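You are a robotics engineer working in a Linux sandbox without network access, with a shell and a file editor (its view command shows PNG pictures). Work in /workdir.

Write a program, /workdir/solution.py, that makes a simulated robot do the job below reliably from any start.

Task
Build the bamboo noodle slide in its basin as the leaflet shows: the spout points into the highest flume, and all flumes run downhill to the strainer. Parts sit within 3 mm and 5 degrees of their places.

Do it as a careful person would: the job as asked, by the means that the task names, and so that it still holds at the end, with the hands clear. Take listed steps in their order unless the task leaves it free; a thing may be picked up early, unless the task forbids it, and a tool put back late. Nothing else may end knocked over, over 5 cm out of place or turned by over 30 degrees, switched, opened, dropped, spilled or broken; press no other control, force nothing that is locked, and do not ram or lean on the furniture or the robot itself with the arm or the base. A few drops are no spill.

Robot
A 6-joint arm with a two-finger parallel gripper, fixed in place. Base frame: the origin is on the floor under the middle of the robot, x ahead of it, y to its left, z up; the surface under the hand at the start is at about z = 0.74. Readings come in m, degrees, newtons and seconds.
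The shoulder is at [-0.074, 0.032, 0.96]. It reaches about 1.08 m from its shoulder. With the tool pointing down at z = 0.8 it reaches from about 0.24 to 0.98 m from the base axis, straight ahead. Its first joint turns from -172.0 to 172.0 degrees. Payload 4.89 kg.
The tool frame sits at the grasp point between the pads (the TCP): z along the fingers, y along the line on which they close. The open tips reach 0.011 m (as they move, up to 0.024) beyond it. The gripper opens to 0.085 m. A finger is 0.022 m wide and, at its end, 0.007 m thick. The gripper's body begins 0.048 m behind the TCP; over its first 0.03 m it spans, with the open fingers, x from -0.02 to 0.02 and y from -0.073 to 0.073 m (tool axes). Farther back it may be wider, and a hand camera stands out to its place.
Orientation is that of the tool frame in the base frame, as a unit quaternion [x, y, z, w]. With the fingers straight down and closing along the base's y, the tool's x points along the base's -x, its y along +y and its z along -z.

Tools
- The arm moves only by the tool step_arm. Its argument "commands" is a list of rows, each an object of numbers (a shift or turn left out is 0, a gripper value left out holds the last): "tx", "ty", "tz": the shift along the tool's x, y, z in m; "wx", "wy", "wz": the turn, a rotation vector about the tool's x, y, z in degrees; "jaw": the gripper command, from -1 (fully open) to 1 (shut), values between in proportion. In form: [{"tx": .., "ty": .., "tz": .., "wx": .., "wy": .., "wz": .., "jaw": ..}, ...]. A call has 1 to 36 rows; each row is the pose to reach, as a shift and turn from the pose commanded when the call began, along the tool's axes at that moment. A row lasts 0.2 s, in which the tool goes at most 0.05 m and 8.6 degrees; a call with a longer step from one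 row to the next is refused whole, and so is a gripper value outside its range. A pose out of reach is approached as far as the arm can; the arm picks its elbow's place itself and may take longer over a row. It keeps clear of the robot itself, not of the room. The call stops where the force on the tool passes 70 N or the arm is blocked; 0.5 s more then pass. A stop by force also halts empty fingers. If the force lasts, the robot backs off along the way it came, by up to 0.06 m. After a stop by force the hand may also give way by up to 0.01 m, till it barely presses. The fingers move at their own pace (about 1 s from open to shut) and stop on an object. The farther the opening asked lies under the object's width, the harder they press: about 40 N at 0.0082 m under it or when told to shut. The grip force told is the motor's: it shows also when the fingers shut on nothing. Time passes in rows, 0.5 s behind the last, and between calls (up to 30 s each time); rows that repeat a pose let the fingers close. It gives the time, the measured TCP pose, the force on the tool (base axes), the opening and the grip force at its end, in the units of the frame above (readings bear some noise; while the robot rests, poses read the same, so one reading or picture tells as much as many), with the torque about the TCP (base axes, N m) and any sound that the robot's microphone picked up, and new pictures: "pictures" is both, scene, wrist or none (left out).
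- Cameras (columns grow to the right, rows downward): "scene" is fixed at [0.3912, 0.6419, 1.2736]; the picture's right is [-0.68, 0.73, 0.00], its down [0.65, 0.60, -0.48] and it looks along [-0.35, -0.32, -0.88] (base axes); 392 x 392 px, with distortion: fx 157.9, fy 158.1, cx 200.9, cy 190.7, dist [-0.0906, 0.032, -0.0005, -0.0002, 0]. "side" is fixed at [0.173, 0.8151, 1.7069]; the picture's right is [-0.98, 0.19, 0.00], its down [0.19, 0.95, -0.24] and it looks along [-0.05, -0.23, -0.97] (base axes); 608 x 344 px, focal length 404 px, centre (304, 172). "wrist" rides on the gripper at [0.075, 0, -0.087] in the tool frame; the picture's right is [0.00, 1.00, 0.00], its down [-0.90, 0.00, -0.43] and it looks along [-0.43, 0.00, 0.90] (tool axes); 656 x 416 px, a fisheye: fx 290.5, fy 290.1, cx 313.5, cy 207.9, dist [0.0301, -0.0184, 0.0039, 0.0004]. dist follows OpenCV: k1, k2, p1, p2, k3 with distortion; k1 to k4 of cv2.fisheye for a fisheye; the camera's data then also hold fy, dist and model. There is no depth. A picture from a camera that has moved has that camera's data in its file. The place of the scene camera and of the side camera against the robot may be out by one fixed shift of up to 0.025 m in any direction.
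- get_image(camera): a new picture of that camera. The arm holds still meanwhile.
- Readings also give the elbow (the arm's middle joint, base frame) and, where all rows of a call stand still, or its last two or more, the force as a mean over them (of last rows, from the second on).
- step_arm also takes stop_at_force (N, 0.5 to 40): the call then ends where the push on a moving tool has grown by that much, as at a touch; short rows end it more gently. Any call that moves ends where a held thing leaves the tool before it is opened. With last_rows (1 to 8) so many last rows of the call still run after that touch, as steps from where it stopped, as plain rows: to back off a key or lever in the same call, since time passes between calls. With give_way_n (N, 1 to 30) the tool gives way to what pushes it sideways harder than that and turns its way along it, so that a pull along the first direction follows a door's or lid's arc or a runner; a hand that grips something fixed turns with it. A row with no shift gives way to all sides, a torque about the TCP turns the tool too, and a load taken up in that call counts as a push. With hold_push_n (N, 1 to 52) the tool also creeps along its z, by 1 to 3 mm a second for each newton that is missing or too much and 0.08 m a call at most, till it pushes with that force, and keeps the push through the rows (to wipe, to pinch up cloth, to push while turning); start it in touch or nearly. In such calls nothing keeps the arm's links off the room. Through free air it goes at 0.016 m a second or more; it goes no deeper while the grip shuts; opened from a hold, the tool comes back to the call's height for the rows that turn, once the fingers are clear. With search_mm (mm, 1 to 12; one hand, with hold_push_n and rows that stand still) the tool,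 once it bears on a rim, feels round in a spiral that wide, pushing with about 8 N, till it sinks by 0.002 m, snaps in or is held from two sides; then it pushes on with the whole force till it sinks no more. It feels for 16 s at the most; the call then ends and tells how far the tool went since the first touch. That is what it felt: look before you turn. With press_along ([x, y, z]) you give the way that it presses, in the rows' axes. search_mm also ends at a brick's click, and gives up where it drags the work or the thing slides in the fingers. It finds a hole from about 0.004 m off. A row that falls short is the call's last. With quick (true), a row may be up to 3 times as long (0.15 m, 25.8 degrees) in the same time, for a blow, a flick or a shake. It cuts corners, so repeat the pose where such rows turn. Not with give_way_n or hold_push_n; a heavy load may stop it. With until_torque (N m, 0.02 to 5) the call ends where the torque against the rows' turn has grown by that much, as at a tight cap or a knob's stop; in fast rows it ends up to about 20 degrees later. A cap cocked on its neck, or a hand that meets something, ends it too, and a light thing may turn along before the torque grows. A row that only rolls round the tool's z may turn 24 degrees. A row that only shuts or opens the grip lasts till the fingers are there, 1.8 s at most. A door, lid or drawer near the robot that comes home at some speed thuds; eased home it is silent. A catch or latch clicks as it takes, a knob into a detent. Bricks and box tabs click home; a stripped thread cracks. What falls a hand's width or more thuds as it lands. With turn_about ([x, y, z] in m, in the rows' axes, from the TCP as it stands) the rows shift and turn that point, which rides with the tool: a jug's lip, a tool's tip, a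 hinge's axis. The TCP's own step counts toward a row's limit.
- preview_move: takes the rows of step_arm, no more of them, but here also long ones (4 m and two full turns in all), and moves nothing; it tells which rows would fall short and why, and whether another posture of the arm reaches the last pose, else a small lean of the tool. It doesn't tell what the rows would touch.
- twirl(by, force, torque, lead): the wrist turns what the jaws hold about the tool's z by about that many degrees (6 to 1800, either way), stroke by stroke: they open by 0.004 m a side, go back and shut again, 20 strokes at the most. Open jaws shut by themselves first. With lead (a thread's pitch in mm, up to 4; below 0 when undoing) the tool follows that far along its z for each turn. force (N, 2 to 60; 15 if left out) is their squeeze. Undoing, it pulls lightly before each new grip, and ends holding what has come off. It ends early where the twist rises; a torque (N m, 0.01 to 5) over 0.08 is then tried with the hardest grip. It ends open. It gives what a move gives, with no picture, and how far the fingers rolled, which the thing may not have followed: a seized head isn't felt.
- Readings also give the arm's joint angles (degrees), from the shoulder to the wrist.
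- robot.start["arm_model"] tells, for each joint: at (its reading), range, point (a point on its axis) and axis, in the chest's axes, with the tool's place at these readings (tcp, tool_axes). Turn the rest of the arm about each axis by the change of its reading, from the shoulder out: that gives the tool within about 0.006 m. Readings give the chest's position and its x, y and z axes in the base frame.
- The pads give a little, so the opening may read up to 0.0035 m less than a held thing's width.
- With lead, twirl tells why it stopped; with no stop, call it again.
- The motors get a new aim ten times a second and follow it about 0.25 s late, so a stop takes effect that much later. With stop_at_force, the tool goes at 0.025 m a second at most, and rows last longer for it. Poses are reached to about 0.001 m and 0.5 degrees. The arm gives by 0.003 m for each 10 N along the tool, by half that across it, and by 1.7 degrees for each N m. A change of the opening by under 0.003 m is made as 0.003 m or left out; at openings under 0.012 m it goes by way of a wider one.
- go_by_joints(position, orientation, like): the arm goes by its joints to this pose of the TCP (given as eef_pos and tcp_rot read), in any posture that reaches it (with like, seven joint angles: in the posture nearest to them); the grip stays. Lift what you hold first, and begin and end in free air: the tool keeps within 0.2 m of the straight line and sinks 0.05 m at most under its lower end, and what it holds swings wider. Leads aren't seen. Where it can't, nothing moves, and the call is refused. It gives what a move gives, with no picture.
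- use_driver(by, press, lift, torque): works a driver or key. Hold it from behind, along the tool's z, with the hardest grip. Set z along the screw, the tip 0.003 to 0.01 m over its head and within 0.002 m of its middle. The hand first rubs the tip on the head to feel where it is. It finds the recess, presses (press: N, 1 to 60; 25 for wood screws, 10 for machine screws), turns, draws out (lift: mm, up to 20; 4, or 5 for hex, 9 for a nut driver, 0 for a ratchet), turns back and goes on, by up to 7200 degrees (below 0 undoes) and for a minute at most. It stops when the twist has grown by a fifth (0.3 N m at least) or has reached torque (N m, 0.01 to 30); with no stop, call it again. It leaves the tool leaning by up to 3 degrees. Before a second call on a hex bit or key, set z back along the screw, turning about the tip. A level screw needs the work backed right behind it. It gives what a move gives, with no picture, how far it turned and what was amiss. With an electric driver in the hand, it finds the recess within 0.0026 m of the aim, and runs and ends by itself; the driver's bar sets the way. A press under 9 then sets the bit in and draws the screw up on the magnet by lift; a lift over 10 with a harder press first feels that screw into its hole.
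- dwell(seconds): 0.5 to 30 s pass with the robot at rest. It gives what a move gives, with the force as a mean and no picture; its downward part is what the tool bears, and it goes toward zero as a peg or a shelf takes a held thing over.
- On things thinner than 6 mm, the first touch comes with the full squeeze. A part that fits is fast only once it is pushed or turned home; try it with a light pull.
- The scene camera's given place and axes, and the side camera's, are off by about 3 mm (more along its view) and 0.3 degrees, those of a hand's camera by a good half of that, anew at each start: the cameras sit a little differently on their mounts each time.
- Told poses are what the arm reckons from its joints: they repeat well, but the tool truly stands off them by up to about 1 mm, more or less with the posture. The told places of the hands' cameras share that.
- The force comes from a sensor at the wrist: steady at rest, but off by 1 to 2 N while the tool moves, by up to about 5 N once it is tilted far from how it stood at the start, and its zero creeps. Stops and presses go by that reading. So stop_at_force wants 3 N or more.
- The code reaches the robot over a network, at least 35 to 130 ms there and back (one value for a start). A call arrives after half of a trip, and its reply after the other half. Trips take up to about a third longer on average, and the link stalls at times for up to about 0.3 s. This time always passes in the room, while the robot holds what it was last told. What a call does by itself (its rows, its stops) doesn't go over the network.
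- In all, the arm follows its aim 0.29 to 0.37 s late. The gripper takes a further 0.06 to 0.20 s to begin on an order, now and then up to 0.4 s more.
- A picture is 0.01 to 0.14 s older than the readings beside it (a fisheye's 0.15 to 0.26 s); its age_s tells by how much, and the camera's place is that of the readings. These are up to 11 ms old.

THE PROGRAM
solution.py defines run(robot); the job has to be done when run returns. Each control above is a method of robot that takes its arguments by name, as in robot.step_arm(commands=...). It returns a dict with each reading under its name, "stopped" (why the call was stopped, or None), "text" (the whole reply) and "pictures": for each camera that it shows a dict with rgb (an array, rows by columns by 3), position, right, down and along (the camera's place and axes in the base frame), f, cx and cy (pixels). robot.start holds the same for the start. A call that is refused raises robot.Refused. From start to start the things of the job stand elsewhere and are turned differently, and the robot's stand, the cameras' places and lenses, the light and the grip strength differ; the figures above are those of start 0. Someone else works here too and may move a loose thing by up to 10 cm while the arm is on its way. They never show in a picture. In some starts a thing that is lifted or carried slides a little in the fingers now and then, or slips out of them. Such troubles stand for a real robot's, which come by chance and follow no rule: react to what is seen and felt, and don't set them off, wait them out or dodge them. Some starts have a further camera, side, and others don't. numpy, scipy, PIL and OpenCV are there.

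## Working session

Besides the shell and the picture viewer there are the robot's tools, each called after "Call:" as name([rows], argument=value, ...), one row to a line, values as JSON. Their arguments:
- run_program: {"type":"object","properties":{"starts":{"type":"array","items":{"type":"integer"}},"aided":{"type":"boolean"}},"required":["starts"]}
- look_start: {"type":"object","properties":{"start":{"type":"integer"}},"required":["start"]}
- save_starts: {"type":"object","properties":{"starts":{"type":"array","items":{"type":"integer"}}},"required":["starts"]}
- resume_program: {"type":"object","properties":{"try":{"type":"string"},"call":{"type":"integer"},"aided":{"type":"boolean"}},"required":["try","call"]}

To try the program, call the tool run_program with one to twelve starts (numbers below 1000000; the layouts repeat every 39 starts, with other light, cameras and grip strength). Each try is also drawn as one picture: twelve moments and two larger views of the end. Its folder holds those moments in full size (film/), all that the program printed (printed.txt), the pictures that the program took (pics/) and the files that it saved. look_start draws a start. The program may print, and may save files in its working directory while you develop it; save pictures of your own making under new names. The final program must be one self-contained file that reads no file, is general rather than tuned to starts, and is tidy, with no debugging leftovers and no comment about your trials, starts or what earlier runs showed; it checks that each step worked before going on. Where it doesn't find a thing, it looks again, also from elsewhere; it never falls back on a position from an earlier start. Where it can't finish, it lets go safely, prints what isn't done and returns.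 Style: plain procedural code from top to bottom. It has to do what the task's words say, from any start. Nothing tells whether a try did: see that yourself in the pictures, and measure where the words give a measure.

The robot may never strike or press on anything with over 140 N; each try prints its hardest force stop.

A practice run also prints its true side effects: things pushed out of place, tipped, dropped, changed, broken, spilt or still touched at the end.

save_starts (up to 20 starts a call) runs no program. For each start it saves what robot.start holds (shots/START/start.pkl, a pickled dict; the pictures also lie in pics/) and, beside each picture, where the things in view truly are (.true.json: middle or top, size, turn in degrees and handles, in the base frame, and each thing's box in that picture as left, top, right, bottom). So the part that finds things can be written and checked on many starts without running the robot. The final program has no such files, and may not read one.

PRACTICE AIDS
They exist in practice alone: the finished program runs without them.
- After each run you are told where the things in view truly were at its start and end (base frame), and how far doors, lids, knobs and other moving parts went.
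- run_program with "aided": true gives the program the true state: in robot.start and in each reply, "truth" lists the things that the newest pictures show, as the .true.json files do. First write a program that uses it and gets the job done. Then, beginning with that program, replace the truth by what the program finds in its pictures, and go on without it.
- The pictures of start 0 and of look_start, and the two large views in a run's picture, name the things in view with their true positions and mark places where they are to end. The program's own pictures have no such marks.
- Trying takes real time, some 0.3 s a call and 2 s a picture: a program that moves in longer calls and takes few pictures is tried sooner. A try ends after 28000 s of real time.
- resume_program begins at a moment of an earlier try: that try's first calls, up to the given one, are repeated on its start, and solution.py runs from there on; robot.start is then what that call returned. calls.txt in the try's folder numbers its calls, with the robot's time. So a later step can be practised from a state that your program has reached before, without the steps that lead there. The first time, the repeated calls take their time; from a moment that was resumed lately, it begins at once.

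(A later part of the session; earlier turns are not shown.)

```bash
cd /workdir; for d in $(ls -d runs/* | tail -8); do echo $d; awk '/^STEP/{s=$0} /INHAND/{h=$0} /MOVED/{split($0,a,"[][]"); split(a[4],b," "); if (b[1]*b[1]+b[2]*b[2]+b[3]*b[3]>9 || $NF>1) print s, $0} /INHAND/{split($0,a,"[][]"); split(a[2],b," "); if (b[1]*b[1]+b[2]*b[2]+b[3]*b[3]>6 || $NF>1) print s, $0} /left the tool|out of reach|LOST|NO |sound|thud/{print}' $d/dbg.txt | cut -c1-260; done
```

```text
runs/008_start1
STEP 4 medium post [0.0136 0.0089] 24    MOVED medium post [0.139 0.529 0.748] [-4.6 -2.1 11. ] tilt 6
STEP 5 medium post [0.04   0.0275] 0    MOVED medium post [0.134 0.527 0.759] [0. 0. 0.] tilt 6
STEP 5 medium post [0.04   0.0275] 0    MOVED medium post [0.134 0.527 0.759] [0. 0. 0.] tilt 6
STEP 5 medium post [0.04   0.0275] 0    MOVED medium post [0.134 0.527 0.759] [0. 0. 0.] tilt 6
STEP 6 flume [0.0094 0.0332] 0    MOVED medium post [0.134 0.527 0.759] [0. 0. 0.] tilt 6
STEP 6 flume [0.0094 0.0332] 0    MOVED medium post [0.134 0.527 0.759] [-1.  0.  0.] tilt 7
STEP 6 flume [0.0094 0.0332] 0    INHAND [ 2.1  0.3 -3.1] tilt 2
STEP 6 flume [0.0094 0.0332] 0    MOVED medium post [0.133 0.527 0.759] [  8.   2. -11.] tilt 0
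STEP 7 tall post [0.021  0.0066] 0    MOVED medium post [0.221 0.532 0.748] [ -2. -11.  -1.] tilt 17
STEP 7 tall post [0.021  0.0066] 0    INHAND [-0.4  2.  -0.5] tilt 6
STEP 7 tall post [0.021  0.0066] 0    MOVED flume [0.181 0.531 0.818] [ 7. 18. -8.] tilt 90
STEP 7 tall post [0.021  0.0066] 0    MOVED medium post [0.219 0.521 0.747] [0. 0. 2.] tilt 17
STEP 7 tall post [0.021  0.0066] 0    MOVED tall post [0.227 0.575 0.748] [ 23.4 101.3  -3. ] tilt 90
STEP 7 tall post [0.021  0.0066] 0    MOVED flume [0.188 0.549 0.81 ] [  1.  32. -77.] tilt 170
STEP 8 tall post [0.04   0.0083] 0    MOVED medium post [0.219 0.521 0.749] [0. 0. 0.] tilt 17
STEP 8 tall post [0.04   0.0083] 0    MOVED tall post [0.25  0.676 0.745] [0. 0. 0.] tilt 90
STEP 8 tall post [0.04   0.0083] 0    MOVED flume [0.189 0.581 0.733] [0. 0. 0.] tilt 170
STEP 8 tall post [0.04   0.0083] 0    MOVED medium post [0.219 0.521 0.749] [0. 0. 0.] tilt 17
STEP 8 tall post [0.04   0.0083] 0    MOVED tall post [0.25  0.676 0.745] [0. 0. 0.] tilt 90
STEP 8 tall post [0.04   0.0083] 0    MOVED flume [0.189 0.581 0.733] [0. 0. 0.] tilt 170
STEP 8 tall post [0.04   0.0083] 0    MOVED medium post [0.219 0.521 0.749] [0. 0. 0.] tilt 17
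STEP 8 tall post [0.04   0.0083] 0    MOVED tall post [0.25  0.676 0.745] [-1.  0.  1.] tilt 90
STEP 8 tall post [0.04   0.0083] 0    MOVED tall post [0.224 0.657 0.748] [-35.7  66.4  -5. ] tilt 81
STEP 8 tall post [0.04   0.0083] 0    MOVED flume [0.189 0.581 0.733] [-1. -5.  1.] tilt 161
STEP 9 flume [0.0073 0.04  ] 0    MOVED medium post [0.219 0.521 0.749] [0. 0. 0.] tilt 17
STEP 9 flume [0.0073 0.04  ] 0    MOVED tall post [0.188 0.723 0.743] [0. 0. 0.] tilt 82
STEP 9 flume [0.0073 0.04  ] 0    MOVED tall post [0.249 0.676 0.746] [0. 0. 0.] tilt 90
STEP 9 flume [0.0073 0.04  ] 0    MOVED flume [0.188 0.576 0.734] [0. 0. 0.] tilt 161
STEP 9 flume [0.0073 0.04  ] 0    MOVED medium post [0.219 0.521 0.749] [0. 0. 0.] tilt 17
STEP 9 flume [0.0073 0.04  ] 0    MOVED tall post [0.188 0.723 0.743] [0. 0. 0.] tilt 82
STEP 9 flume [0.0073 0.04  ] 0    MOVED tall post [0.249 0.676 0.746] [0. 0. 0.] tilt 90
STEP 9 flume [0.0073 0.04  ] 0    MOVED flume [0.188 0.576 0.734] [0. 0. 0.] tilt 161
STEP 9 flume [0.0073 0.04  ] 0    MOVED medium post [0.219 0.521 0.749] [0. 0. 0.] tilt 17
STEP 9 flume [0.0073 0.04  ] 0    MOVED tall post [0.188 0.723 0.743] [0. 0. 0.] tilt 82
STEP 9 flume [0.0073 0.04  ] 0    MOVED tall post [0.249 0.676 0.746] [0. 0. 0.] tilt 90
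STEP 9 flume [0.0073 0.04  ] 0    MOVED flume [0.188 0.576 0.734] [ 0. -1.  0.] tilt 161
STEP 9 flume [0.0073 0.04  ] 0    MOVED flume [0.225 0.616 0.86 ] [   3.9    8.3 -120. ] tilt 19
STEP 10 riser [0.04   0.0187] 0    MOVED medium post [0.219 0.521 0.749] [0. 0. 0.] tilt 17
STEP 10 riser [0.04   0.0187] 0    MOVED tall post [0.188 0.723 0.743] [0. 0. 0.] tilt 82
STEP 10 riser [0.04   0.0187] 0    MOVED tall post [0.249 0.676 0.746] [0. 0. 0.] tilt 90
STEP 10 riser [0.04   0.0187] 0    MOVED flume [0.229 0.624 0.74 ] [0. 0. 0.] tilt 19
STEP 10 riser [0.04   0.0187] 0    MOVED flume [0.188 0.575 0.734] [0. 0. 0.] tilt 161
STEP 10 riser [0.04   0.0187] 0    MOVED medium post [0.219 0.521 0.749] [0. 0. 0.] tilt 17
STEP 10 riser [0.04   0.0187] 0    MOVED tall post [0.188 0.723 0.743] [0. 0. 0.] tilt 82
STEP 10 riser [0.04   0.0187] 0    MOVED tall post [0.249 0.676 0.746] [0. 0. 0.] tilt 90
STEP 10 riser [0.04   0.0187] 0    MOVED flume [0.229 0.624 0.74 ] [0. 0. 0.] tilt 19
STEP 10 riser [0.04   0.0187] 0    MOVED flume [0.188 0.575 0.734] [0. 0. 0.] tilt 161
STEP 10 riser [0.04   0.0187] 0    MOVED medium post [0.219 0.521 0.749] [0. 0. 0.] tilt 17
STEP 10 riser [0.04   0.0187] 0    MOVED tall post [0.188 0.723 0.743] [0. 0. 0.] tilt 82
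STEP 10 riser [0.04   0.0187] 0    MOVED tall post [0.249 0.676 0.746] [ 1.  0. -1.] tilt 90
STEP 10 riser [0.04   0.0187] 0    MOVED riser [0.222 0.718 0.748] [ 12.4  92.4 -12. ] tilt 98
STEP 10 riser [0.04   0.0187] 0    MOVED flume [0.229 0.624 0.74 ] [0. 0. 0.] tilt 19
STEP 10 riser [0.04   0.0187] 0    MOVED flume [0.188 0.575 0.734] [0. 0. 0.] tilt 161
STEP 11 spout cup [0.04 0.04] 0    MOVED medium post [0.219 0.521 0.749] [0. 0. 0.] tilt 17
STEP 11 spout cup [0.04 0.04] 0    MOVED tall post [0.188 0.723 0.743] [0. 0. 0.] tilt 82
STEP 11 spout cup [0.04 0.04] 0    MOVED tall post [0.25  0.676 0.745] [0. 0. 0.] tilt 90
STEP 11 spout cup [0.04 0.04] 0    MOVED riser [0.234 0.81  0.736] [0. 0. 0.] tilt 98
STEP 11 spout cup [0.04 0.04] 0    MOVED flume [0.229 0.624 0.74 ] [0. 0. 0.] tilt 19
STEP 11 spout cup [0.04 0.04] 0    MOVED flume [0.188 0.575 0.734] [0. 0. 0.] tilt 161
STEP 11 spout cup [0.04 0.04] 0    MOVED medium post [0.219 0.521 0.749] [0. 0. 0.] tilt 17
STEP 11 spout cup [0.04 0.04] 0    MOVED tall post [0.188 0.723 0.743] [0. 0. 0.] tilt 82
STEP 11 spout cup [0.04 0.04] 0    MOVED tall post [0.25  0.676 0.745] [0. 0. 0.] tilt 90
STEP 11 spout cup [0.04 0.04] 0    MOVED riser [0.234 0.81  0.736] [0. 0. 0.] tilt 98
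STEP 11 spout cup [0.04 0.04] 0    MOVED flume [0.229 0.624 0.74 ] [0. 0. 0.] tilt 19
STEP 11 spout cup [0.04 0.04] 0    MOVED flume [0.188 0.575 0.734] [0. 0. 0.] tilt 161
STEP 11 spout cup [0.04 0.04] 0    MOVED medium post [0.219 0.521 0.749] [0. 0. 0.] tilt 17
STEP 11 spout cup [0.04 0.04] 0    MOVED tall post [0.25  0.676 0.745] [0. 0. 0.] tilt 90
STEP 11 spout cup [0.04 0.04] 0    MOVED tall post [0.188 0.723 0.743] [5. 0. 2.] tilt 81
STEP 11 spout cup [0.04 0.04] 0    MOVED riser [0.234 0.81  0.736] [0. 0. 0.] tilt 98
STEP 11 spout cup [0.04 0.04] 0    MOVED spout cup [0.222 0.718 0.916] [ -73.4  -76.2 -168. ] tilt 0
STEP 11 spout cup [0.04 0.04] 0    MOVED flume [0.229 0.624 0.74 ] [0. 0. 0.] tilt 19
STEP 11 spout cup [0.04 0.04] 0    MOVED flume [0.188 0.575 0.734] [0. 0. 0.] tilt 161
STEP 11 spout cup [0.04 0.04] 0    MOVED medium post [0.219 0.521 0.749] [0. 0. 0.] tilt 17
STEP 11 spout cup [0.04 0.04] 0    MOVED tall post [0.193 0.723 0.745] [0. 0. 0.] tilt 81
STEP 11 spout cup [0.04 0.04] 0    MOVED tall post [0.25  0.676 0.745] [0. 0. 0.] tilt 90
STEP 11 spout cup [0.04 0.04] 0    MOVED riser [0.234 0.81  0.736] [0. 0. 0.] tilt 98
STEP 11 spout cup [0.04 0.04] 0    MOVED flume [0.229 0.624 0.74 ] [0. 0. 0.] tilt 19
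STEP 11 spout cup [0.04 0.04] 0    MOVED flume [0.188 0.575 0.734] [0. 0. 0.] tilt 161
runs/008_start11
    MOVED leaflet [0.669 0.269 0.74 ] [-6.  -4.7  0. ] tilt 0
STEP 0 strainer [0.0327 0.0102] 0    MOVED strainer [0.565 0.449 0.748] [ 0.6 -3.4  0. ] tilt 0
STEP 8 tall post [0.04   0.0388] 0    MOVED tall post [0.64  0.345 0.748] [13.8  9.6  1. ] tilt 19
STEP 9 flume [0.04   0.0369] 0    MOVED tall post [0.654 0.355 0.749] [0. 0. 0.] tilt 19
STEP 9 flume [0.04   0.0369] 0    MOVED tall post [0.654 0.355 0.749] [0. 0. 0.] tilt 19
STEP 9 flume [0.04   0.0369] 0    MOVED flume [0.612 0.315 0.86 ] [ -0.3  -0.4 -26. ] tilt 15
STEP 9 flume [0.04   0.0369] 0    MOVED tall post [0.584 0.285 0.748] [-1. -1.  0.] tilt 2
STEP 9 flume [0.04   0.0369] 0    MOVED tall post [0.654 0.355 0.749] [ 2.  1. -1.] tilt 21
STEP 10 riser [0.04   0.0109] 0    MOVED flume [0.612 0.315 0.834] [0. 0. 0.] tilt 15
STEP 10 riser [0.04   0.0109] 0    MOVED tall post [0.583 0.284 0.748] [0. 0. 0.] tilt 2
STEP 10 riser [0.04   0.0109] 0    MOVED tall post [0.656 0.356 0.748] [0. 0. 0.] tilt 21
STEP 10 riser [0.04   0.0109] 0    MOVED flume [0.612 0.315 0.834] [0. 0. 0.] tilt 15
STEP 10 riser [0.04   0.0109] 0    MOVED tall post [0.583 0.284 0.748] [0. 0. 0.] tilt 2
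STEP 10 riser [0.04   0.0109] 0    MOVED tall post [0.656 0.356 0.748] [0. 0. 0.] tilt 21
STEP 10 riser [0.04   0.0109] 0    MOVED riser [0.682 0.39  0.748] [ 75.2  62.  -15. ] tilt 98
STEP 10 riser [0.04   0.0109] 0    MOVED flume [0.612 0.315 0.834] [ 2.  4. -2.] tilt 15
STEP 10 riser [0.04   0.0109] 0    MOVED tall post [0.656 0.356 0.748] [2. 1. 0.] tilt 23
STEP 11 spout cup [0.0283 0.04  ] 0    MOVED riser [0.757 0.452 0.733] [0. 0. 0.] tilt 98
STEP 11 spout cup [0.0283 0.04  ] 0    MOVED flume [0.614 0.319 0.832] [0. 0. 0.] tilt 15
STEP 11 spout cup [0.0283 0.04  ] 0    MOVED tall post [0.658 0.357 0.748] [0. 0. 0.] tilt 23
STEP 11 spout cup [0.0283 0.04  ] 0    MOVED riser [0.757 0.452 0.733] [0. 0. 0.] tilt 98
STEP 11 spout cup [0.0283 0.04  ] 0    MOVED flume [0.614 0.319 0.832] [0. 0. 0.] tilt 15
STEP 11 spout cup [0.0283 0.04  ] 0    MOVED tall post [0.658 0.357 0.748] [0. 0. 0.] tilt 23
STEP 11 spout cup [0.0283 0.04  ] 0    MOVED riser [0.757 0.452 0.733] [0. 0. 0.] tilt 98
STEP 11 spout cup [0.0283 0.04  ] 0    MOVED flume [0.614 0.319 0.832] [1. 0. 0.] tilt 16
STEP 11 spout cup [0.0283 0.04  ] 0    MOVED spout cup [0.682 0.39  0.916] [ -25.3   99.8 -198. ] tilt 120
STEP 11 spout cup [0.0283 0.04  ] 0    MOVED tall post [0.658 0.357 0.748] [0. 0. 0.] tilt 23
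STEP 11 spout cup [0.0283 0.04  ] 0    MOVED riser [0.757 0.452 0.733] [0. 0. 0.] tilt 98
STEP 11 spout cup [0.0283 0.04  ] 0    MOVED flume [0.615 0.319 0.832] [0. 0. 0.] tilt 16
STEP 11 spout cup [0.0283 0.04  ] 0    MOVED spout cup [0.657 0.49  0.718] [0. 0. 0.] tilt 120
STEP 11 spout cup [0.0283 0.04  ] 0    MOVED tall post [0.658 0.357 0.748] [0. 0. 0.] tilt 23
runs/008_start13
    MOVED leaflet [0.328 0.626 0.74 ] [  3.2 -34.1   0. ] tilt 0
STEP 3 flume [0.0108 0.0348] 0    INHAND [-0.4  2.8  0.9] tilt 1
STEP 3 flume [0.0108 0.0348] 0    MOVED flume [0.261 0.657 0.776] [ 57.3  -1.6 -41. ] tilt 111
STEP 4 medium post [0.0106 0.0085] 0    MOVED flume [0.318 0.655 0.735] [0. 0. 0.] tilt 111
STEP 4 medium post [0.0106 0.0085] 0    MOVED flume [0.318 0.655 0.735] [0. 0. 0.] tilt 111
STEP 4 medium post [0.0106 0.0085] 0    MOVED flume [0.318 0.655 0.735] [0. 0. 0.] tilt 111
STEP 5 medium post [0.0137 0.0232] 0    MOVED flume [0.318 0.655 0.735] [0. 0. 0.] tilt 111
STEP 5 medium post [0.0137 0.0232] 0    MOVED flume [0.318 0.655 0.735] [0. 0. 0.] tilt 111
STEP 5 medium post [0.0137 0.0232] 0    MOVED flume [0.318 0.655 0.735] [0. 0. 0.] tilt 111
STEP 6 flume [0.04   0.0362] 0    MOVED flume [0.318 0.655 0.735] [0. 0. 0.] tilt 111
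STEP 6 flume [0.04   0.0362] 0    MOVED flume [0.318 0.655 0.735] [0. 0. 0.] tilt 111
STEP 6 flume [0.04   0.0362] 0    MOVED flume [0.318 0.655 0.735] [0. 0. 0.] tilt 111
STEP 7 tall post [0.04   0.0074] 0    MOVED flume [0.318 0.655 0.735] [0. 0. 0.] tilt 111
STEP 7 tall post [0.04   0.0074] 0    MOVED flume [0.318 0.655 0.735] [0. 0. 0.] tilt 111
STEP 7 tall post [0.04   0.0074] 0    MOVED flume [0.318 0.655 0.735] [0. 0. 0.] tilt 111
STEP 8 tall post [0.04 0.04] 0    MOVED flume [0.318 0.655 0.735] [0. 0. 0.] tilt 111
STEP 8 tall post [0.04 0.04] 0    MOVED flume [0.318 0.655 0.735] [0. 0. 0.] tilt 111
STEP 8 tall post [0.04 0.04] 0    MOVED flume [0.318 0.655 0.735] [0. 0. 0.] tilt 111
STEP 8 tall post [0.04 0.04] 0    MOVED tall post [0.137 0.569 0.748] [  6.8 -81.2   5. ] tilt 92
STEP 9 flume [0.0292 0.037 ] 0    MOVED flume [0.318 0.655 0.735] [0. 0. 0.] tilt 111
STEP 9 flume [0.0292 0.037 ] 0    MOVED tall post [0.144 0.488 0.753] [0. 0. 0.] tilt 92
STEP 9 flume [0.0292 0.037 ] 0    MOVED flume [0.318 0.655 0.735] [0. 0. 0.] tilt 111
STEP 9 flume [0.0292 0.037 ] 0    MOVED tall post [0.144 0.488 0.753] [0. 0. 0.] tilt 92
STEP 9 flume [0.0292 0.037 ] 0    MOVED flume [0.318 0.655 0.735] [0. 0. 0.] tilt 111
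STEP 9 flume [0.0292 0.037 ] 0    MOVED flume [0.133 0.61  0.86 ] [   2.1 -105.  -111. ] tilt 146
STEP 9 flume [0.0292 0.037 ] 0    MOVED tall post [0.144 0.488 0.753] [  4. -12.   0.] tilt 92
STEP 10 riser [0.04   0.0139] 0    MOVED flume [0.135 0.505 0.749] [0. 0. 0.] tilt 146
STEP 10 riser [0.04   0.0139] 0    MOVED flume [0.318 0.655 0.735] [0. 0. 0.] tilt 111
STEP 10 riser [0.04   0.0139] 0    MOVED tall post [0.148 0.476 0.753] [0. 0. 0.] tilt 92
STEP 10 riser [0.04   0.0139] 0    MOVED flume [0.318 0.655 0.735] [0. 0. 0.] tilt 111
STEP 10 riser [0.04   0.0139] 0    MOVED flume [0.135 0.505 0.749] [ 6.  2. -2.] tilt 156
STEP 10 riser [0.04   0.0139] 0    INHAND [-0.3  0.4 11.9] tilt 1
STEP 10 riser [0.04   0.0139] 0    MOVED tall post [0.148 0.476 0.753] [0. 0. 3.] tilt 90
STEP 10 riser [0.04   0.0139] 0    MOVED flume [0.318 0.655 0.735] [0. 0. 0.] tilt 111
STEP 10 riser [0.04   0.0139] 0    MOVED flume [0.141 0.507 0.747] [1. 0. 0.] tilt 156
STEP 10 riser [0.04   0.0139] 0    MOVED riser [0.147 0.51  0.789] [0. 0. 0.] tilt 2
STEP 10 riser [0.04   0.0139] 0    MOVED tall post [0.148 0.476 0.756] [1. 0. 0.] tilt 90
STEP 10 riser [0.04   0.0139] 0    MOVED flume [0.318 0.655 0.735] [0. 0. 0.] tilt 111
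STEP 10 riser [0.04   0.0139] 0    MOVED flume [0.142 0.507 0.747] [18. 16.  1.] tilt 165
STEP 10 riser [0.04   0.0139] 0    MOVED riser [0.147 0.51  0.789] [-46.  35. -57.] tilt 109
STEP 10 riser [0.04   0.0139] 0    MOVED tall post [0.149 0.476 0.756] [ 7.  3. -6.] tilt 82
LOST 10 riser [{'name': 'bamboo riser', 'centre': [0.101, 0.545, 0.778], 'size': [0.026, 0.026, 0.179], 'yaw': -85.0, 'tilt': 109, 'foot_top_z': [0.732, 0.824]}]
runs/008_start14
    MOVED leaflet [0.627 0.254 0.74 ] [  1.  -25.7   0. ] tilt 0
STEP 0 strainer [0.0109 0.0124] 0    MOVED strainer [0.533 0.262 0.748] [ 1.   2.5 -2. ] tilt 6
STEP 1 short post [0.0124 0.0081] 0    MOVED strainer [0.534 0.265 0.746] [0. 0. 0.] tilt 6
STEP 1 short post [0.0124 0.0081] 0    MOVED strainer [0.534 0.265 0.746] [0. 0. 0.] tilt 6
STEP 3 flume [0.0242 0.0344] 0    INHAND [-1.2 -0.6 -7.9] tilt 4
STEP 9 flume [0.0024 0.0267] 25    INHAND [  1.7   1.7 -10.7] tilt 7
STEP 11 spout cup [0.0184 0.0207] 0    INHAND [ 0.7  1.1 -1.9] tilt 2
runs/008_start3
STEP 0 strainer [0.04   0.0102] 0    MOVED strainer [0.585 0.48  0.748] [-0.7 -3.2  0. ] tilt 0
STEP 1 short post [0.0131 0.0099] 24    MOVED short post [0.472 0.397 0.748] [-6.9 18.  -4. ] tilt 64
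STEP 2 short post [0.0078 0.0062] 24    MOVED short post [0.465 0.415 0.744] [0. 0. 0.] tilt 64
STEP 2 short post [0.0078 0.0062] 24    MOVED short post [0.465 0.415 0.744] [0. 0. 0.] tilt 64
STEP 2 short post [0.0078 0.0062] 24    MOVED short post [0.465 0.415 0.744] [0. 0. 0.] tilt 64
STEP 3 flume [0.0159 0.0291] 0    MOVED short post [0.465 0.415 0.744] [0. 0. 0.] tilt 64
STEP 3 flume [0.0159 0.0291] 0    MOVED short post [0.465 0.415 0.744] [0. 0. 0.] tilt 64
STEP 3 flume [0.0159 0.0291] 0    MOVED short post [0.465 0.415 0.744] [0. 0. 0.] tilt 64
STEP 3 flume [0.0159 0.0291] 0    MOVED flume [0.504 0.423 0.776] [ 38.2 -34.8 -38. ] tilt 78
STEP 4 medium post [0.0202 0.0079] 0    MOVED short post [0.465 0.415 0.744] [0. 0. 0.] tilt 64
STEP 4 medium post [0.0202 0.0079] 0    MOVED flume [0.542 0.388 0.738] [0. 0. 0.] tilt 78
STEP 4 medium post [0.0202 0.0079] 0    MOVED short post [0.465 0.415 0.744] [0. 0. 0.] tilt 64
STEP 4 medium post [0.0202 0.0079] 0    MOVED flume [0.542 0.388 0.738] [0. 0. 0.] tilt 78
STEP 4 medium post [0.0202 0.0079] 0    MOVED short post [0.465 0.415 0.744] [0. 0. 0.] tilt 64
STEP 4 medium post [0.0202 0.0079] 0    MOVED flume [0.542 0.388 0.738] [1. 0. 0.] tilt 78
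STEP 4 medium post [0.0202 0.0079] 0    MOVED short post [0.465 0.415 0.744] [0. 0. 0.] tilt 64
STEP 4 medium post [0.0202 0.0079] 0    MOVED flume [0.543 0.388 0.738] [0. 0. 0.] tilt 78
STEP 4 medium post [0.0202 0.0079] 0    MOVED medium post [0.492 0.357 0.772] [-124.  -36.  -34.] tilt 90
LOST 4 medium post [{'name': 'medium bamboo post', 'centre': [0.384, 0.444, 0.78], 'size': [0.026, 0.026, 0.081], 'yaw': -42.0, 'tilt': 0, 'foot_top_z': [0.74, 0.821]}, {'name': 'medium bamboo post', 'centre': [0.368, 0.321, 0.753], 'size': [0.026, 0.026, 0.08
runs/008_start4
STEP 0 strainer [0.0272 0.0102] 0    MOVED strainer [0.132 0.627 0.748] [ 2.8 -1.1  0. ] tilt 0
NO ROUTE
runs/008_start7
STEP 0 strainer [0.0335 0.0102] 0    MOVED strainer [0.133 0.627 0.748] [ 1.3 -1.8 -3. ] tilt 9
STEP 1 short post [0.0204 0.0081] 0    MOVED strainer [0.134 0.625 0.745] [0. 0. 0.] tilt 9
STEP 1 short post [0.0204 0.0081] 0    MOVED strainer [0.134 0.625 0.745] [0. 0. 0.] tilt 9
STEP 1 short post [0.0204 0.0081] 0    MOVED strainer [0.134 0.625 0.745] [0. 0. 0.] tilt 9
STEP 1 short post [0.0204 0.0081] 0    MOVED short post [0.117 0.488 0.748] [ 3.3 -0.6  0. ] tilt 0
STEP 2 short post [0.0287 0.006 ] 0    MOVED strainer [0.134 0.625 0.745] [0. 0. 0.] tilt 9
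STEP 2 short post [0.0287 0.006 ] 0    MOVED strainer [0.134 0.625 0.745] [0. 0. 0.] tilt 9
STEP 2 short post [0.0287 0.006 ] 0    MOVED strainer [0.134 0.625 0.745] [0. 0. 0.] tilt 9
STEP 3 flume [0.0121 0.0343] 0    MOVED strainer [0.134 0.625 0.745] [0. 0. 0.] tilt 9
STEP 3 flume [0.0121 0.0343] 0    MOVED strainer [0.134 0.625 0.745] [0. 0. 0.] tilt 9
STEP 3 flume [0.0121 0.0343] 0    MOVED strainer [0.134 0.625 0.745] [0. 0. 0.] tilt 9
STEP 4 medium post [0.0151 0.0079] 12    MOVED strainer [0.134 0.625 0.745] [0. 0. 0.] tilt 9
STEP 4 medium post [0.0151 0.0079] 12    MOVED strainer [0.134 0.625 0.745] [0. 0. 0.] tilt 9
STEP 4 medium post [0.0151 0.0079] 12    MOVED strainer [0.134 0.625 0.745] [0. 0. 0.] tilt 9
STEP 5 medium post [0.0108 0.0165] 0    MOVED strainer [0.134 0.625 0.745] [0. 0. 0.] tilt 9
STEP 5 medium post [0.0108 0.0165] 0    MOVED strainer [0.134 0.625 0.745] [0. 0. 0.] tilt 9
STEP 5 medium post [0.0108 0.0165] 0    MOVED strainer [0.134 0.625 0.745] [0. 0. 0.] tilt 9
STEP 6 flume [0.0132 0.0356] 0    MOVED strainer [0.134 0.625 0.745] [0. 0. 0.] tilt 9
STEP 6 flume [0.0132 0.0356] 0    MOVED strainer [0.134 0.625 0.745] [0. 0. 0.] tilt 9
STEP 6 flume [0.0132 0.0356] 0    MOVED strainer [0.134 0.625 0.745] [0. 0. 0.] tilt 9
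STEP 7 tall post [0.04   0.0069] 0    MOVED strainer [0.134 0.625 0.745] [0. 0. 0.] tilt 9
STEP 7 tall post [0.04   0.0069] 0    MOVED strainer [0.134 0.625 0.745] [0. 0. 0.] tilt 9
STEP 7 tall post [0.04   0.0069] 0    MOVED strainer [0.134 0.625 0.745] [0. 0. 0.] tilt 9
STEP 8 tall post [0.04 0.04] 12    MOVED strainer [0.134 0.625 0.745] [0. 0. 0.] tilt 9
STEP 8 tall post [0.04 0.04] 12    MOVED strainer [0.134 0.625 0.745] [0. 0. 0.] tilt 9
STEP 8 tall post [0.04 0.04] 12    MOVED strainer [0.134 0.625 0.745] [0. 0. 0.] tilt 9
STEP 9 flume [0.04   0.0346] 0    MOVED strainer [0.134 0.625 0.745] [0. 0. 0.] tilt 9
STEP 9 flume [0.04   0.0346] 0    MOVED strainer [0.134 0.625 0.745] [0. 0. 0.] tilt 9
STEP 9 flume [0.04   0.0346] 0    MOVED strainer [0.134 0.625 0.745] [0. 0. 0.] tilt 9
STEP 10 riser [0.04   0.0111] 0    MOVED strainer [0.134 0.625 0.745] [0. 0. 0.] tilt 9
STEP 10 riser [0.04   0.0111] 0    MOVED strainer [0.134 0.625 0.745] [0. 0. 0.] tilt 9
STEP 10 riser [0.04   0.0111] 0    MOVED strainer [0.134 0.625 0.745] [0. 0. 0.] tilt 9
STEP 11 spout cup [0.04   0.0202] 0    MOVED strainer [0.134 0.625 0.745] [0. 0. 0.] tilt 9
STEP 11 spout cup [0.04   0.0202] 0    MOVED strainer [0.134 0.625 0.745] [0. 0. 0.] tilt 9
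STEP 11 spout cup [0.04   0.0202] 0    MOVED strainer [0.134 0.625 0.745] [0. 0. 0.] tilt 9
STEP 11 spout cup [0.04   0.0202] 0    MOVED strainer [0.134 0.625 0.745] [0. 0. 0.] tilt 9
runs/008_start9
    MOVED leaflet [0.613 0.239 0.74 ] [37.3  3.7  0. ] tilt 0
STEP 1 short post [0.0134 0.0115] 0    MOVED short post [0.413 0.329 0.748] [-20.   9.  -4.] tilt 82
STEP 2 short post [0.0122 0.006 ] 0    MOVED short post [0.393 0.338 0.744] [0. 0. 0.] tilt 82
STEP 2 short post [0.0122 0.006 ] 0    MOVED short post [0.393 0.338 0.744] [0. 0. 0.] tilt 82
STEP 2 short post [0.0122 0.006 ] 0    MOVED short post [0.393 0.338 0.744] [0. 0. 0.] tilt 82
STEP 2 short post [0.0122 0.006 ] 0    MOVED short post [0.471 0.387 0.748] [ 0. 10. -3.] tilt 39
STEP 3 flume [0.0338 0.0379] 0    MOVED short post [0.393 0.338 0.744] [0. 0. 0.] tilt 82
STEP 3 flume [0.0338 0.0379] 0    MOVED short post [0.471 0.397 0.745] [0. 0. 0.] tilt 39
STEP 3 flume [0.0338 0.0379] 0    MOVED short post [0.393 0.338 0.744] [0. 0. 0.] tilt 82
STEP 3 flume [0.0338 0.0379] 0    MOVED short post [0.471 0.397 0.745] [0. 0. 0.] tilt 39
STEP 3 flume [0.0338 0.0379] 0    MOVED short post [0.393 0.338 0.744] [ 1.  0. -2.] tilt 81
STEP 3 flume [0.0338 0.0379] 0    MOVED short post [0.471 0.397 0.745] [ 3. 16. -2.] tilt 90
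STEP 3 flume [0.0338 0.0379] 0    MOVED flume [0.442 0.358 0.776] [ -7.  15. -38.] tilt 32
STEP 4 medium post [0.04   0.0074] 0    MOVED short post [0.394 0.338 0.742] [0. 0. 0.] tilt 81
STEP 4 medium post [0.04   0.0074] 0    MOVED short post [0.474 0.413 0.743] [0. 0. 0.] tilt 90
STEP 4 medium post [0.04   0.0074] 0    MOVED flume [0.435 0.373 0.738] [0. 0. 0.] tilt 32
STEP 4 medium post [0.04   0.0074] 0    MOVED short post [0.394 0.338 0.742] [0. 0. 0.] tilt 81
STEP 4 medium post [0.04   0.0074] 0    MOVED short post [0.474 0.413 0.743] [0. 0. 0.] tilt 90
STEP 4 medium post [0.04   0.0074] 0    MOVED flume [0.435 0.373 0.738] [0. 0. 0.] tilt 32
STEP 4 medium post [0.04   0.0074] 0    MOVED short post [0.394 0.338 0.742] [0. 0. 0.] tilt 81
STEP 4 medium post [0.04   0.0074] 0    MOVED short post [0.474 0.413 0.743] [ 0.  0. -1.] tilt 89
STEP 4 medium post [0.04   0.0074] 0    MOVED flume [0.435 0.373 0.738] [20. -7.  0.] tilt 21
STEP 5 medium post [0.0175 0.0181] 0    MOVED short post [0.394 0.338 0.742] [0. 0. 0.] tilt 81
STEP 5 medium post [0.0175 0.0181] 0    MOVED short post [0.474 0.413 0.742] [0. 0. 0.] tilt 89
STEP 5 medium post [0.0175 0.0181] 0    MOVED flume [0.455 0.366 0.738] [0. 0. 0.] tilt 21
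STEP 5 medium post [0.0175 0.0181] 0    MOVED short post [0.394 0.338 0.742] [0. 0. 0.] tilt 81
STEP 5 medium post [0.0175 0.0181] 0    MOVED short post [0.474 0.413 0.742] [0. 0. 0.] tilt 89
STEP 5 medium post [0.0175 0.0181] 0    MOVED flume [0.455 0.366 0.738] [0. 0. 0.] tilt 21
STEP 5 medium post [0.0175 0.0181] 0    MOVED short post [0.394 0.338 0.742] [0. 0. 0.] tilt 81
STEP 5 medium post [0.0175 0.0181] 0    MOVED short post [0.474 0.413 0.742] [0. 0. 0.] tilt 89
STEP 5 medium post [0.0175 0.0181] 0    MOVED flume [0.455 0.366 0.738] [0. 0. 0.] tilt 21
STEP 6 flume [0.0246 0.0352] 0    MOVED short post [0.394 0.338 0.742] [0. 0. 0.] tilt 81
STEP 6 flume [0.0246 0.0352] 0    MOVED short post [0.474 0.413 0.742] [0. 0. 0.] tilt 89
STEP 6 flume [0.0246 0.0352] 0    MOVED flume [0.455 0.366 0.738] [0. 0. 0.] tilt 21
STEP 6 flume [0.0246 0.0352] 0    MOVED short post [0.394 0.338 0.742] [0. 0. 0.] tilt 81
STEP 6 flume [0.0246 0.0352] 0    MOVED short post [0.474 0.413 0.742] [0. 0. 0.] tilt 89
STEP 6 flume [0.0246 0.0352] 0    MOVED flume [0.455 0.366 0.738] [0. 0. 0.] tilt 21
STEP 6 flume [0.0246 0.0352] 0    MOVED short post [0.394 0.338 0.742] [0. 0. 0.] tilt 81
STEP 6 flume [0.0246 0.0352] 0    MOVED short post [0.474 0.413 0.742] [0. 0. 0.] tilt 89
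STEP 6 flume [0.0246 0.0352] 0    MOVED flume [0.455 0.366 0.738] [0. 0. 0.] tilt 20
STEP 7 tall post [0.0357 0.0066] 0    MOVED short post [0.394 0.338 0.742] [0. 0. 0.] tilt 81
STEP 7 tall post [0.0357 0.0066] 0    MOVED short post [0.474 0.413 0.742] [0. 0. 0.] tilt 89
STEP 7 tall post [0.0357 0.0066] 0    MOVED flume [0.455 0.366 0.738] [0. 0. 0.] tilt 20
STEP 7 tall post [0.0357 0.0066] 0    MOVED short post [0.394 0.338 0.742] [0. 0. 0.] tilt 81
STEP 7 tall post [0.0357 0.0066] 0    MOVED short post [0.474 0.413 0.742] [0. 0. 0.] tilt 89
STEP 7 tall post [0.0357 0.0066] 0    MOVED flume [0.455 0.366 0.738] [0. 0. 0.] tilt 20
STEP 7 tall post [0.0357 0.0066] 0    MOVED short post [0.394 0.338 0.742] [0. 0. 0.] tilt 81
STEP 7 tall post [0.0357 0.0066] 0    MOVED short post [0.474 0.413 0.742] [0. 0. 0.] tilt 89
STEP 7 tall post [0.0357 0.0066] 0    MOVED flume [0.455 0.366 0.738] [0. 0. 0.] tilt 20
STEP 8 tall post [0.04 0.04] 0    MOVED short post [0.394 0.338 0.742] [0. 0. 0.] tilt 81
STEP 8 tall post [0.04 0.04] 0    MOVED short post [0.474 0.413 0.742] [0. 0. 0.] tilt 89
STEP 8 tall post [0.04 0.04] 0    MOVED flume [0.455 0.366 0.738] [0. 0. 0.] tilt 20
STEP 8 tall post [0.04 0.04] 0    MOVED short post [0.394 0.338 0.742] [0. 0. 0.] tilt 81
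STEP 8 tall post [0.04 0.04] 0    MOVED short post [0.474 0.413 0.742] [0. 0. 0.] tilt 89
STEP 8 tall post [0.04 0.04] 0    MOVED flume [0.455 0.366 0.738] [0. 0. 0.] tilt 20
STEP 8 tall post [0.04 0.04] 0    MOVED short post [0.394 0.338 0.742] [0. 0. 0.] tilt 81
STEP 8 tall post [0.04 0.04] 0    MOVED short post [0.474 0.413 0.742] [0. 0. 0.] tilt 89
STEP 8 tall post [0.04 0.04] 0    MOVED flume [0.455 0.366 0.738] [0. 0. 0.] tilt 20
STEP 9 flume [0.04  0.035] 0    MOVED short post [0.394 0.338 0.742] [0. 0. 0.] tilt 81
STEP 9 flume [0.04  0.035] 0    MOVED short post [0.474 0.413 0.742] [0. 0. 0.] tilt 89
STEP 9 flume [0.04  0.035] 0    MOVED flume [0.455 0.366 0.738] [0. 0. 0.] tilt 20
STEP 9 flume [0.04  0.035] 0    MOVED short post [0.394 0.338 0.742] [0. 0. 0.] tilt 81
STEP 9 flume [0.04  0.035] 0    MOVED short post [0.474 0.413 0.742] [0. 0. 0.] tilt 89
STEP 9 flume [0.04  0.035] 0    MOVED flume [0.455 0.366 0.738] [0. 0. 0.] tilt 20
STEP 9 flume [0.04  0.035] 0    MOVED short post [0.394 0.338 0.742] [0. 0. 0.] tilt 81
STEP 9 flume [0.04  0.035] 0    MOVED short post [0.474 0.413 0.742] [0. 0. 0.] tilt 89
STEP 9 flume [0.04  0.035] 0    MOVED flume [0.455 0.366 0.738] [0. 0. 0.] tilt 20
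STEP 10 riser [0.04   0.0103] 0    MOVED short post [0.394 0.338 0.742] [0. 0. 0.] tilt 81
STEP 10 riser [0.04   0.0103] 0    MOVED short post [0.474 0.413 0.742] [0. 0. 0.] tilt 89
STEP 10 riser [0.04   0.0103] 0    MOVED flume [0.455 0.366 0.738] [0. 0. 0.] tilt 20
STEP 10 riser [0.04   0.0103] 0    MOVED short post [0.394 0.338 0.742] [0. 0. 0.] tilt 81
STEP 10 riser [0.04   0.0103] 0    MOVED short post [0.474 0.413 0.742] [0. 0. 0.] tilt 89
STEP 10 riser [0.04   0.0103] 0    MOVED flume [0.455 0.366 0.738] [0. 0. 0.] tilt 20
STEP 10 riser [0.04   0.0103] 0    MOVED short post [0.394 0.338 0.742] [0. 0. 0.] tilt 81
STEP 10 riser [0.04   0.0103] 0    MOVED short post [0.474 0.413 0.742] [0. 0. 0.] tilt 89
STEP 10 riser [0.04   0.0103] 0    MOVED flume [0.455 0.366 0.738] [0. 0. 0.] tilt 20
STEP 10 riser [0.04   0.0103] 0    MOVED riser [0.631 0.36  0.748] [10.2 13.9  2. ] tilt 13
STEP 11 spout cup [0.0052 0.01  ] 24    MOVED short post [0.394 0.338 0.742] [0. 0. 0.] tilt 81
STEP 11 spout cup [0.0052 0.01  ] 24    MOVED short post [0.474 0.413 0.742] [0. 0. 0.] tilt 89
STEP 11 spout cup [0.0052 0.01  ] 24    MOVED flume [0.455 0.366 0.738] [0. 0. 0.] tilt 20
STEP 11 spout cup [0.0052 0.01  ] 24    MOVED riser [0.641 0.374 0.75 ] [0. 0. 0.] tilt 13
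STEP 11 spout cup [0.0052 0.01  ] 24    MOVED short post [0.394 0.338 0.742] [0. 0. 0.] tilt 81
STEP 11 spout cup [0.0052 0.01  ] 24    MOVED short post [0.474 0.413 0.742] [0. 0. 0.] tilt 89
STEP 11 spout cup [0.0052 0.01  ] 24    INHAND [  1.   -0.6 -28.4] tilt 2
STEP 11 spout cup [0.0052 0.01  ] 24    MOVED flume [0.455 0.366 0.738] [0. 0. 0.] tilt 20
STEP 11 spout cup [0.0052 0.01  ] 24    MOVED riser [0.641 0.374 0.75 ] [1. 1. 0.] tilt 14
STEP 11 spout cup [0.0052 0.01  ] 24    MOVED short post [0.394 0.338 0.742] [0. 0. 0.] tilt 81
STEP 11 spout cup [0.0052 0.01  ] 24    MOVED short post [0.474 0.413 0.742] [0. 0. 0.] tilt 89
STEP 11 spout cup [0.0052 0.01  ] 24    MOVED spout cup [0.631 0.36  0.916] [  82.1   37.8 -191. ] tilt 90
STEP 11 spout cup [0.0052 0.01  ] 24    MOVED flume [0.455 0.366 0.738] [0. 0. 0.] tilt 20
STEP 11 spout cup [0.0052 0.01  ] 24    MOVED flume [0.558 0.287 0.86 ] [  72.    8. -129.] tilt 74
STEP 11 spout cup [0.0052 0.01  ] 24    MOVED riser [0.642 0.375 0.75 ] [1. 8. 0.] tilt 19
STEP 11 spout cup [0.0052 0.01  ] 24    MOVED tall post [0.587 0.315 0.748] [-8. -3. -1.] tilt 8
STEP 11 spout cup [0.0052 0.01  ] 24    MOVED short post [0.394 0.338 0.742] [0. 0. 0.] tilt 81
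STEP 11 spout cup [0.0052 0.01  ] 24    MOVED short post [0.474 0.413 0.742] [0. 0. 0.] tilt 89
STEP 11 spout cup [0.0052 0.01  ] 24    MOVED spout cup [0.713 0.398 0.725] [0. 0. 0.] tilt 90
STEP 11 spout cup [0.0052 0.01  ] 24    MOVED flume [0.455 0.366 0.738] [0. 0. 0.] tilt 20
STEP 11 spout cup [0.0052 0.01  ] 24    MOVED flume [0.63  0.295 0.731] [0. 0. 0.] tilt 74
STEP 11 spout cup [0.0052 0.01  ] 24    MOVED riser [0.643 0.383 0.75 ] [0. 0. 0.] tilt 19
STEP 11 spout cup [0.0052 0.01  ] 24    MOVED tall post [0.579 0.312 0.747] [0. 0. 0.] tilt 8
```

```bash
cd /workdir; ls; ls runs; wc -l src/*; cat src/a_model.py
```

```text
mont.py
pics
runs
shots
solution.py
src
start0
t_plan.py
tab.py
tab2.py
v
vis.py
002_start1
004_start0
005_start0
006_start0
007_start0
008_start1
008_start11
008_start13
008_start14
008_start3
008_start4
008_start7
008_start9
   93 src/a_model.py
  221 src/b_plan.py
   53 src/c_move.py
   82 src/proto.py
  449 total
"""Builds the bamboo noodle slide in its basin, in the order of the leaflet.

The wrist camera finds the parts and measures them, on the table and in the
hand.  Every move is checked against a model of the hand, the arm and the
table.  Lengths are in metres, angles in degrees.
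"""
import cv2
import numpy as np
from scipy import ndimage
from scipy.spatial.transform import Rotation

# ---------------------------------------------------------------- the kit
# A part's frame has its origin in the middle of its underside and z up.
# A flume's x runs downhill, the cup's x along its spout.
POST_HEIGHT = {"short post": 0.028, "medium post": 0.070, "tall post": 0.112, "riser": 0.168}
POST_RADIUS = 0.013
PEG_HEIGHT = 0.011
FLUME_RIM = 0.042
FLUME_SLOPE = 0.105
FLUME_FOOT = 0.041
WIDTH = {**{kind: 0.026 for kind in POST_HEIGHT}, "flume": 0.042, "spout cup": 0.040, "strainer": 0.056}
BASIN_FLOOR = 0.008
BASIN_PEGS = np.array([(78.5, -70), (-3.5, -70), (88, -27.5), (88, 54.5),
                       (45.5, 62), (-36.5, 62), (-97.5, 62)]) / 1000
BASIN_RING = np.array([-0.0615, -0.0637])

# The leaflet's steps: part, place in the basin, height over its floor, turn.
STEPS = [
    ("strainer", BASIN_RING, 0.0, None),
    ("short post", BASIN_PEGS[0], 0.0, None),
    ("short post", BASIN_PEGS[1], 0.0, None),
    ("flume", BASIN_PEGS[0:2].mean(0), POST_HEIGHT["short post"], 180),
    ("medium post", BASIN_PEGS[2], 0.0, None),
    ("medium post", BASIN_PEGS[3], 0.0, None),
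    ("flume", BASIN_PEGS[2:4].mean(0), POST_HEIGHT["medium post"], -90),
    ("tall post", BASIN_PEGS[4], 0.0, None),
    ("tall post", BASIN_PEGS[5], 0.0, None),
    ("flume", BASIN_PEGS[4:6].mean(0), POST_HEIGHT["tall post"], 0),
    ("riser", BASIN_PEGS[6], 0.0, None),
    ("spout cup", BASIN_PEGS[6], POST_HEIGHT["riser"], 0),
]

# ---------------------------------------------------------------- the robot
OPEN = 0.085
TABLE_HEIGHT = 0.74
UPPER_ARM, FOREARM, ARM_OFFSET, WRIST_LINK, TOOL_LENGTH = 0.425, 0.392, 0.134, 0.100, 0.242
MAST = np.array([-0.135, -0.185])  # from the first joint's axis
UP = np.array([0.0, 0.0, 1.0])
FINGERS_DOWN = np.diag([1.0, -1.0, -1.0])


# ---------------------------------------------------------------- geometry
def turn(axis, degrees):
    return Rotation.from_rotvec(np.multiply.outer(degrees, axis), degrees=True).as_matrix()


def spin(degrees):
    return turn(UP, degrees)


def unit(v):
    return v / np.maximum(np.linalg.norm(v, axis=-1, keepdims=True), 1e-12)


def frame(p=(0, 0, 0), R=np.eye(3)):
    T = np.eye(4)
    T[:3, :3], T[:3, 3] = R, p
    return T


def shifted(T, shift):
    return frame(T[:3, 3] + shift, T[:3, :3])


def apply(T, points):
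    return points @ T[:3, :3].T + T[:3, 3]


def angle_between(a, b):
    return np.degrees(np.arccos(np.clip(np.sum(unit(a) * unit(b), axis=-1), -1, 1)))


def heading(v):
    return np.degrees(np.arctan2(v[..., 1], v[..., 0]))


def wrap(degrees):
    return (degrees + 180) % 360 - 180


def circle(radius, z, n, centre=(0, 0)):
    a = (np.arange(n) + 0.5) * 2 * np.pi / n
    return np.stack([centre[0] + radius * np.cos(a), centre[1] + radius * np.sin(a), np.full(n, z)], 1)
```

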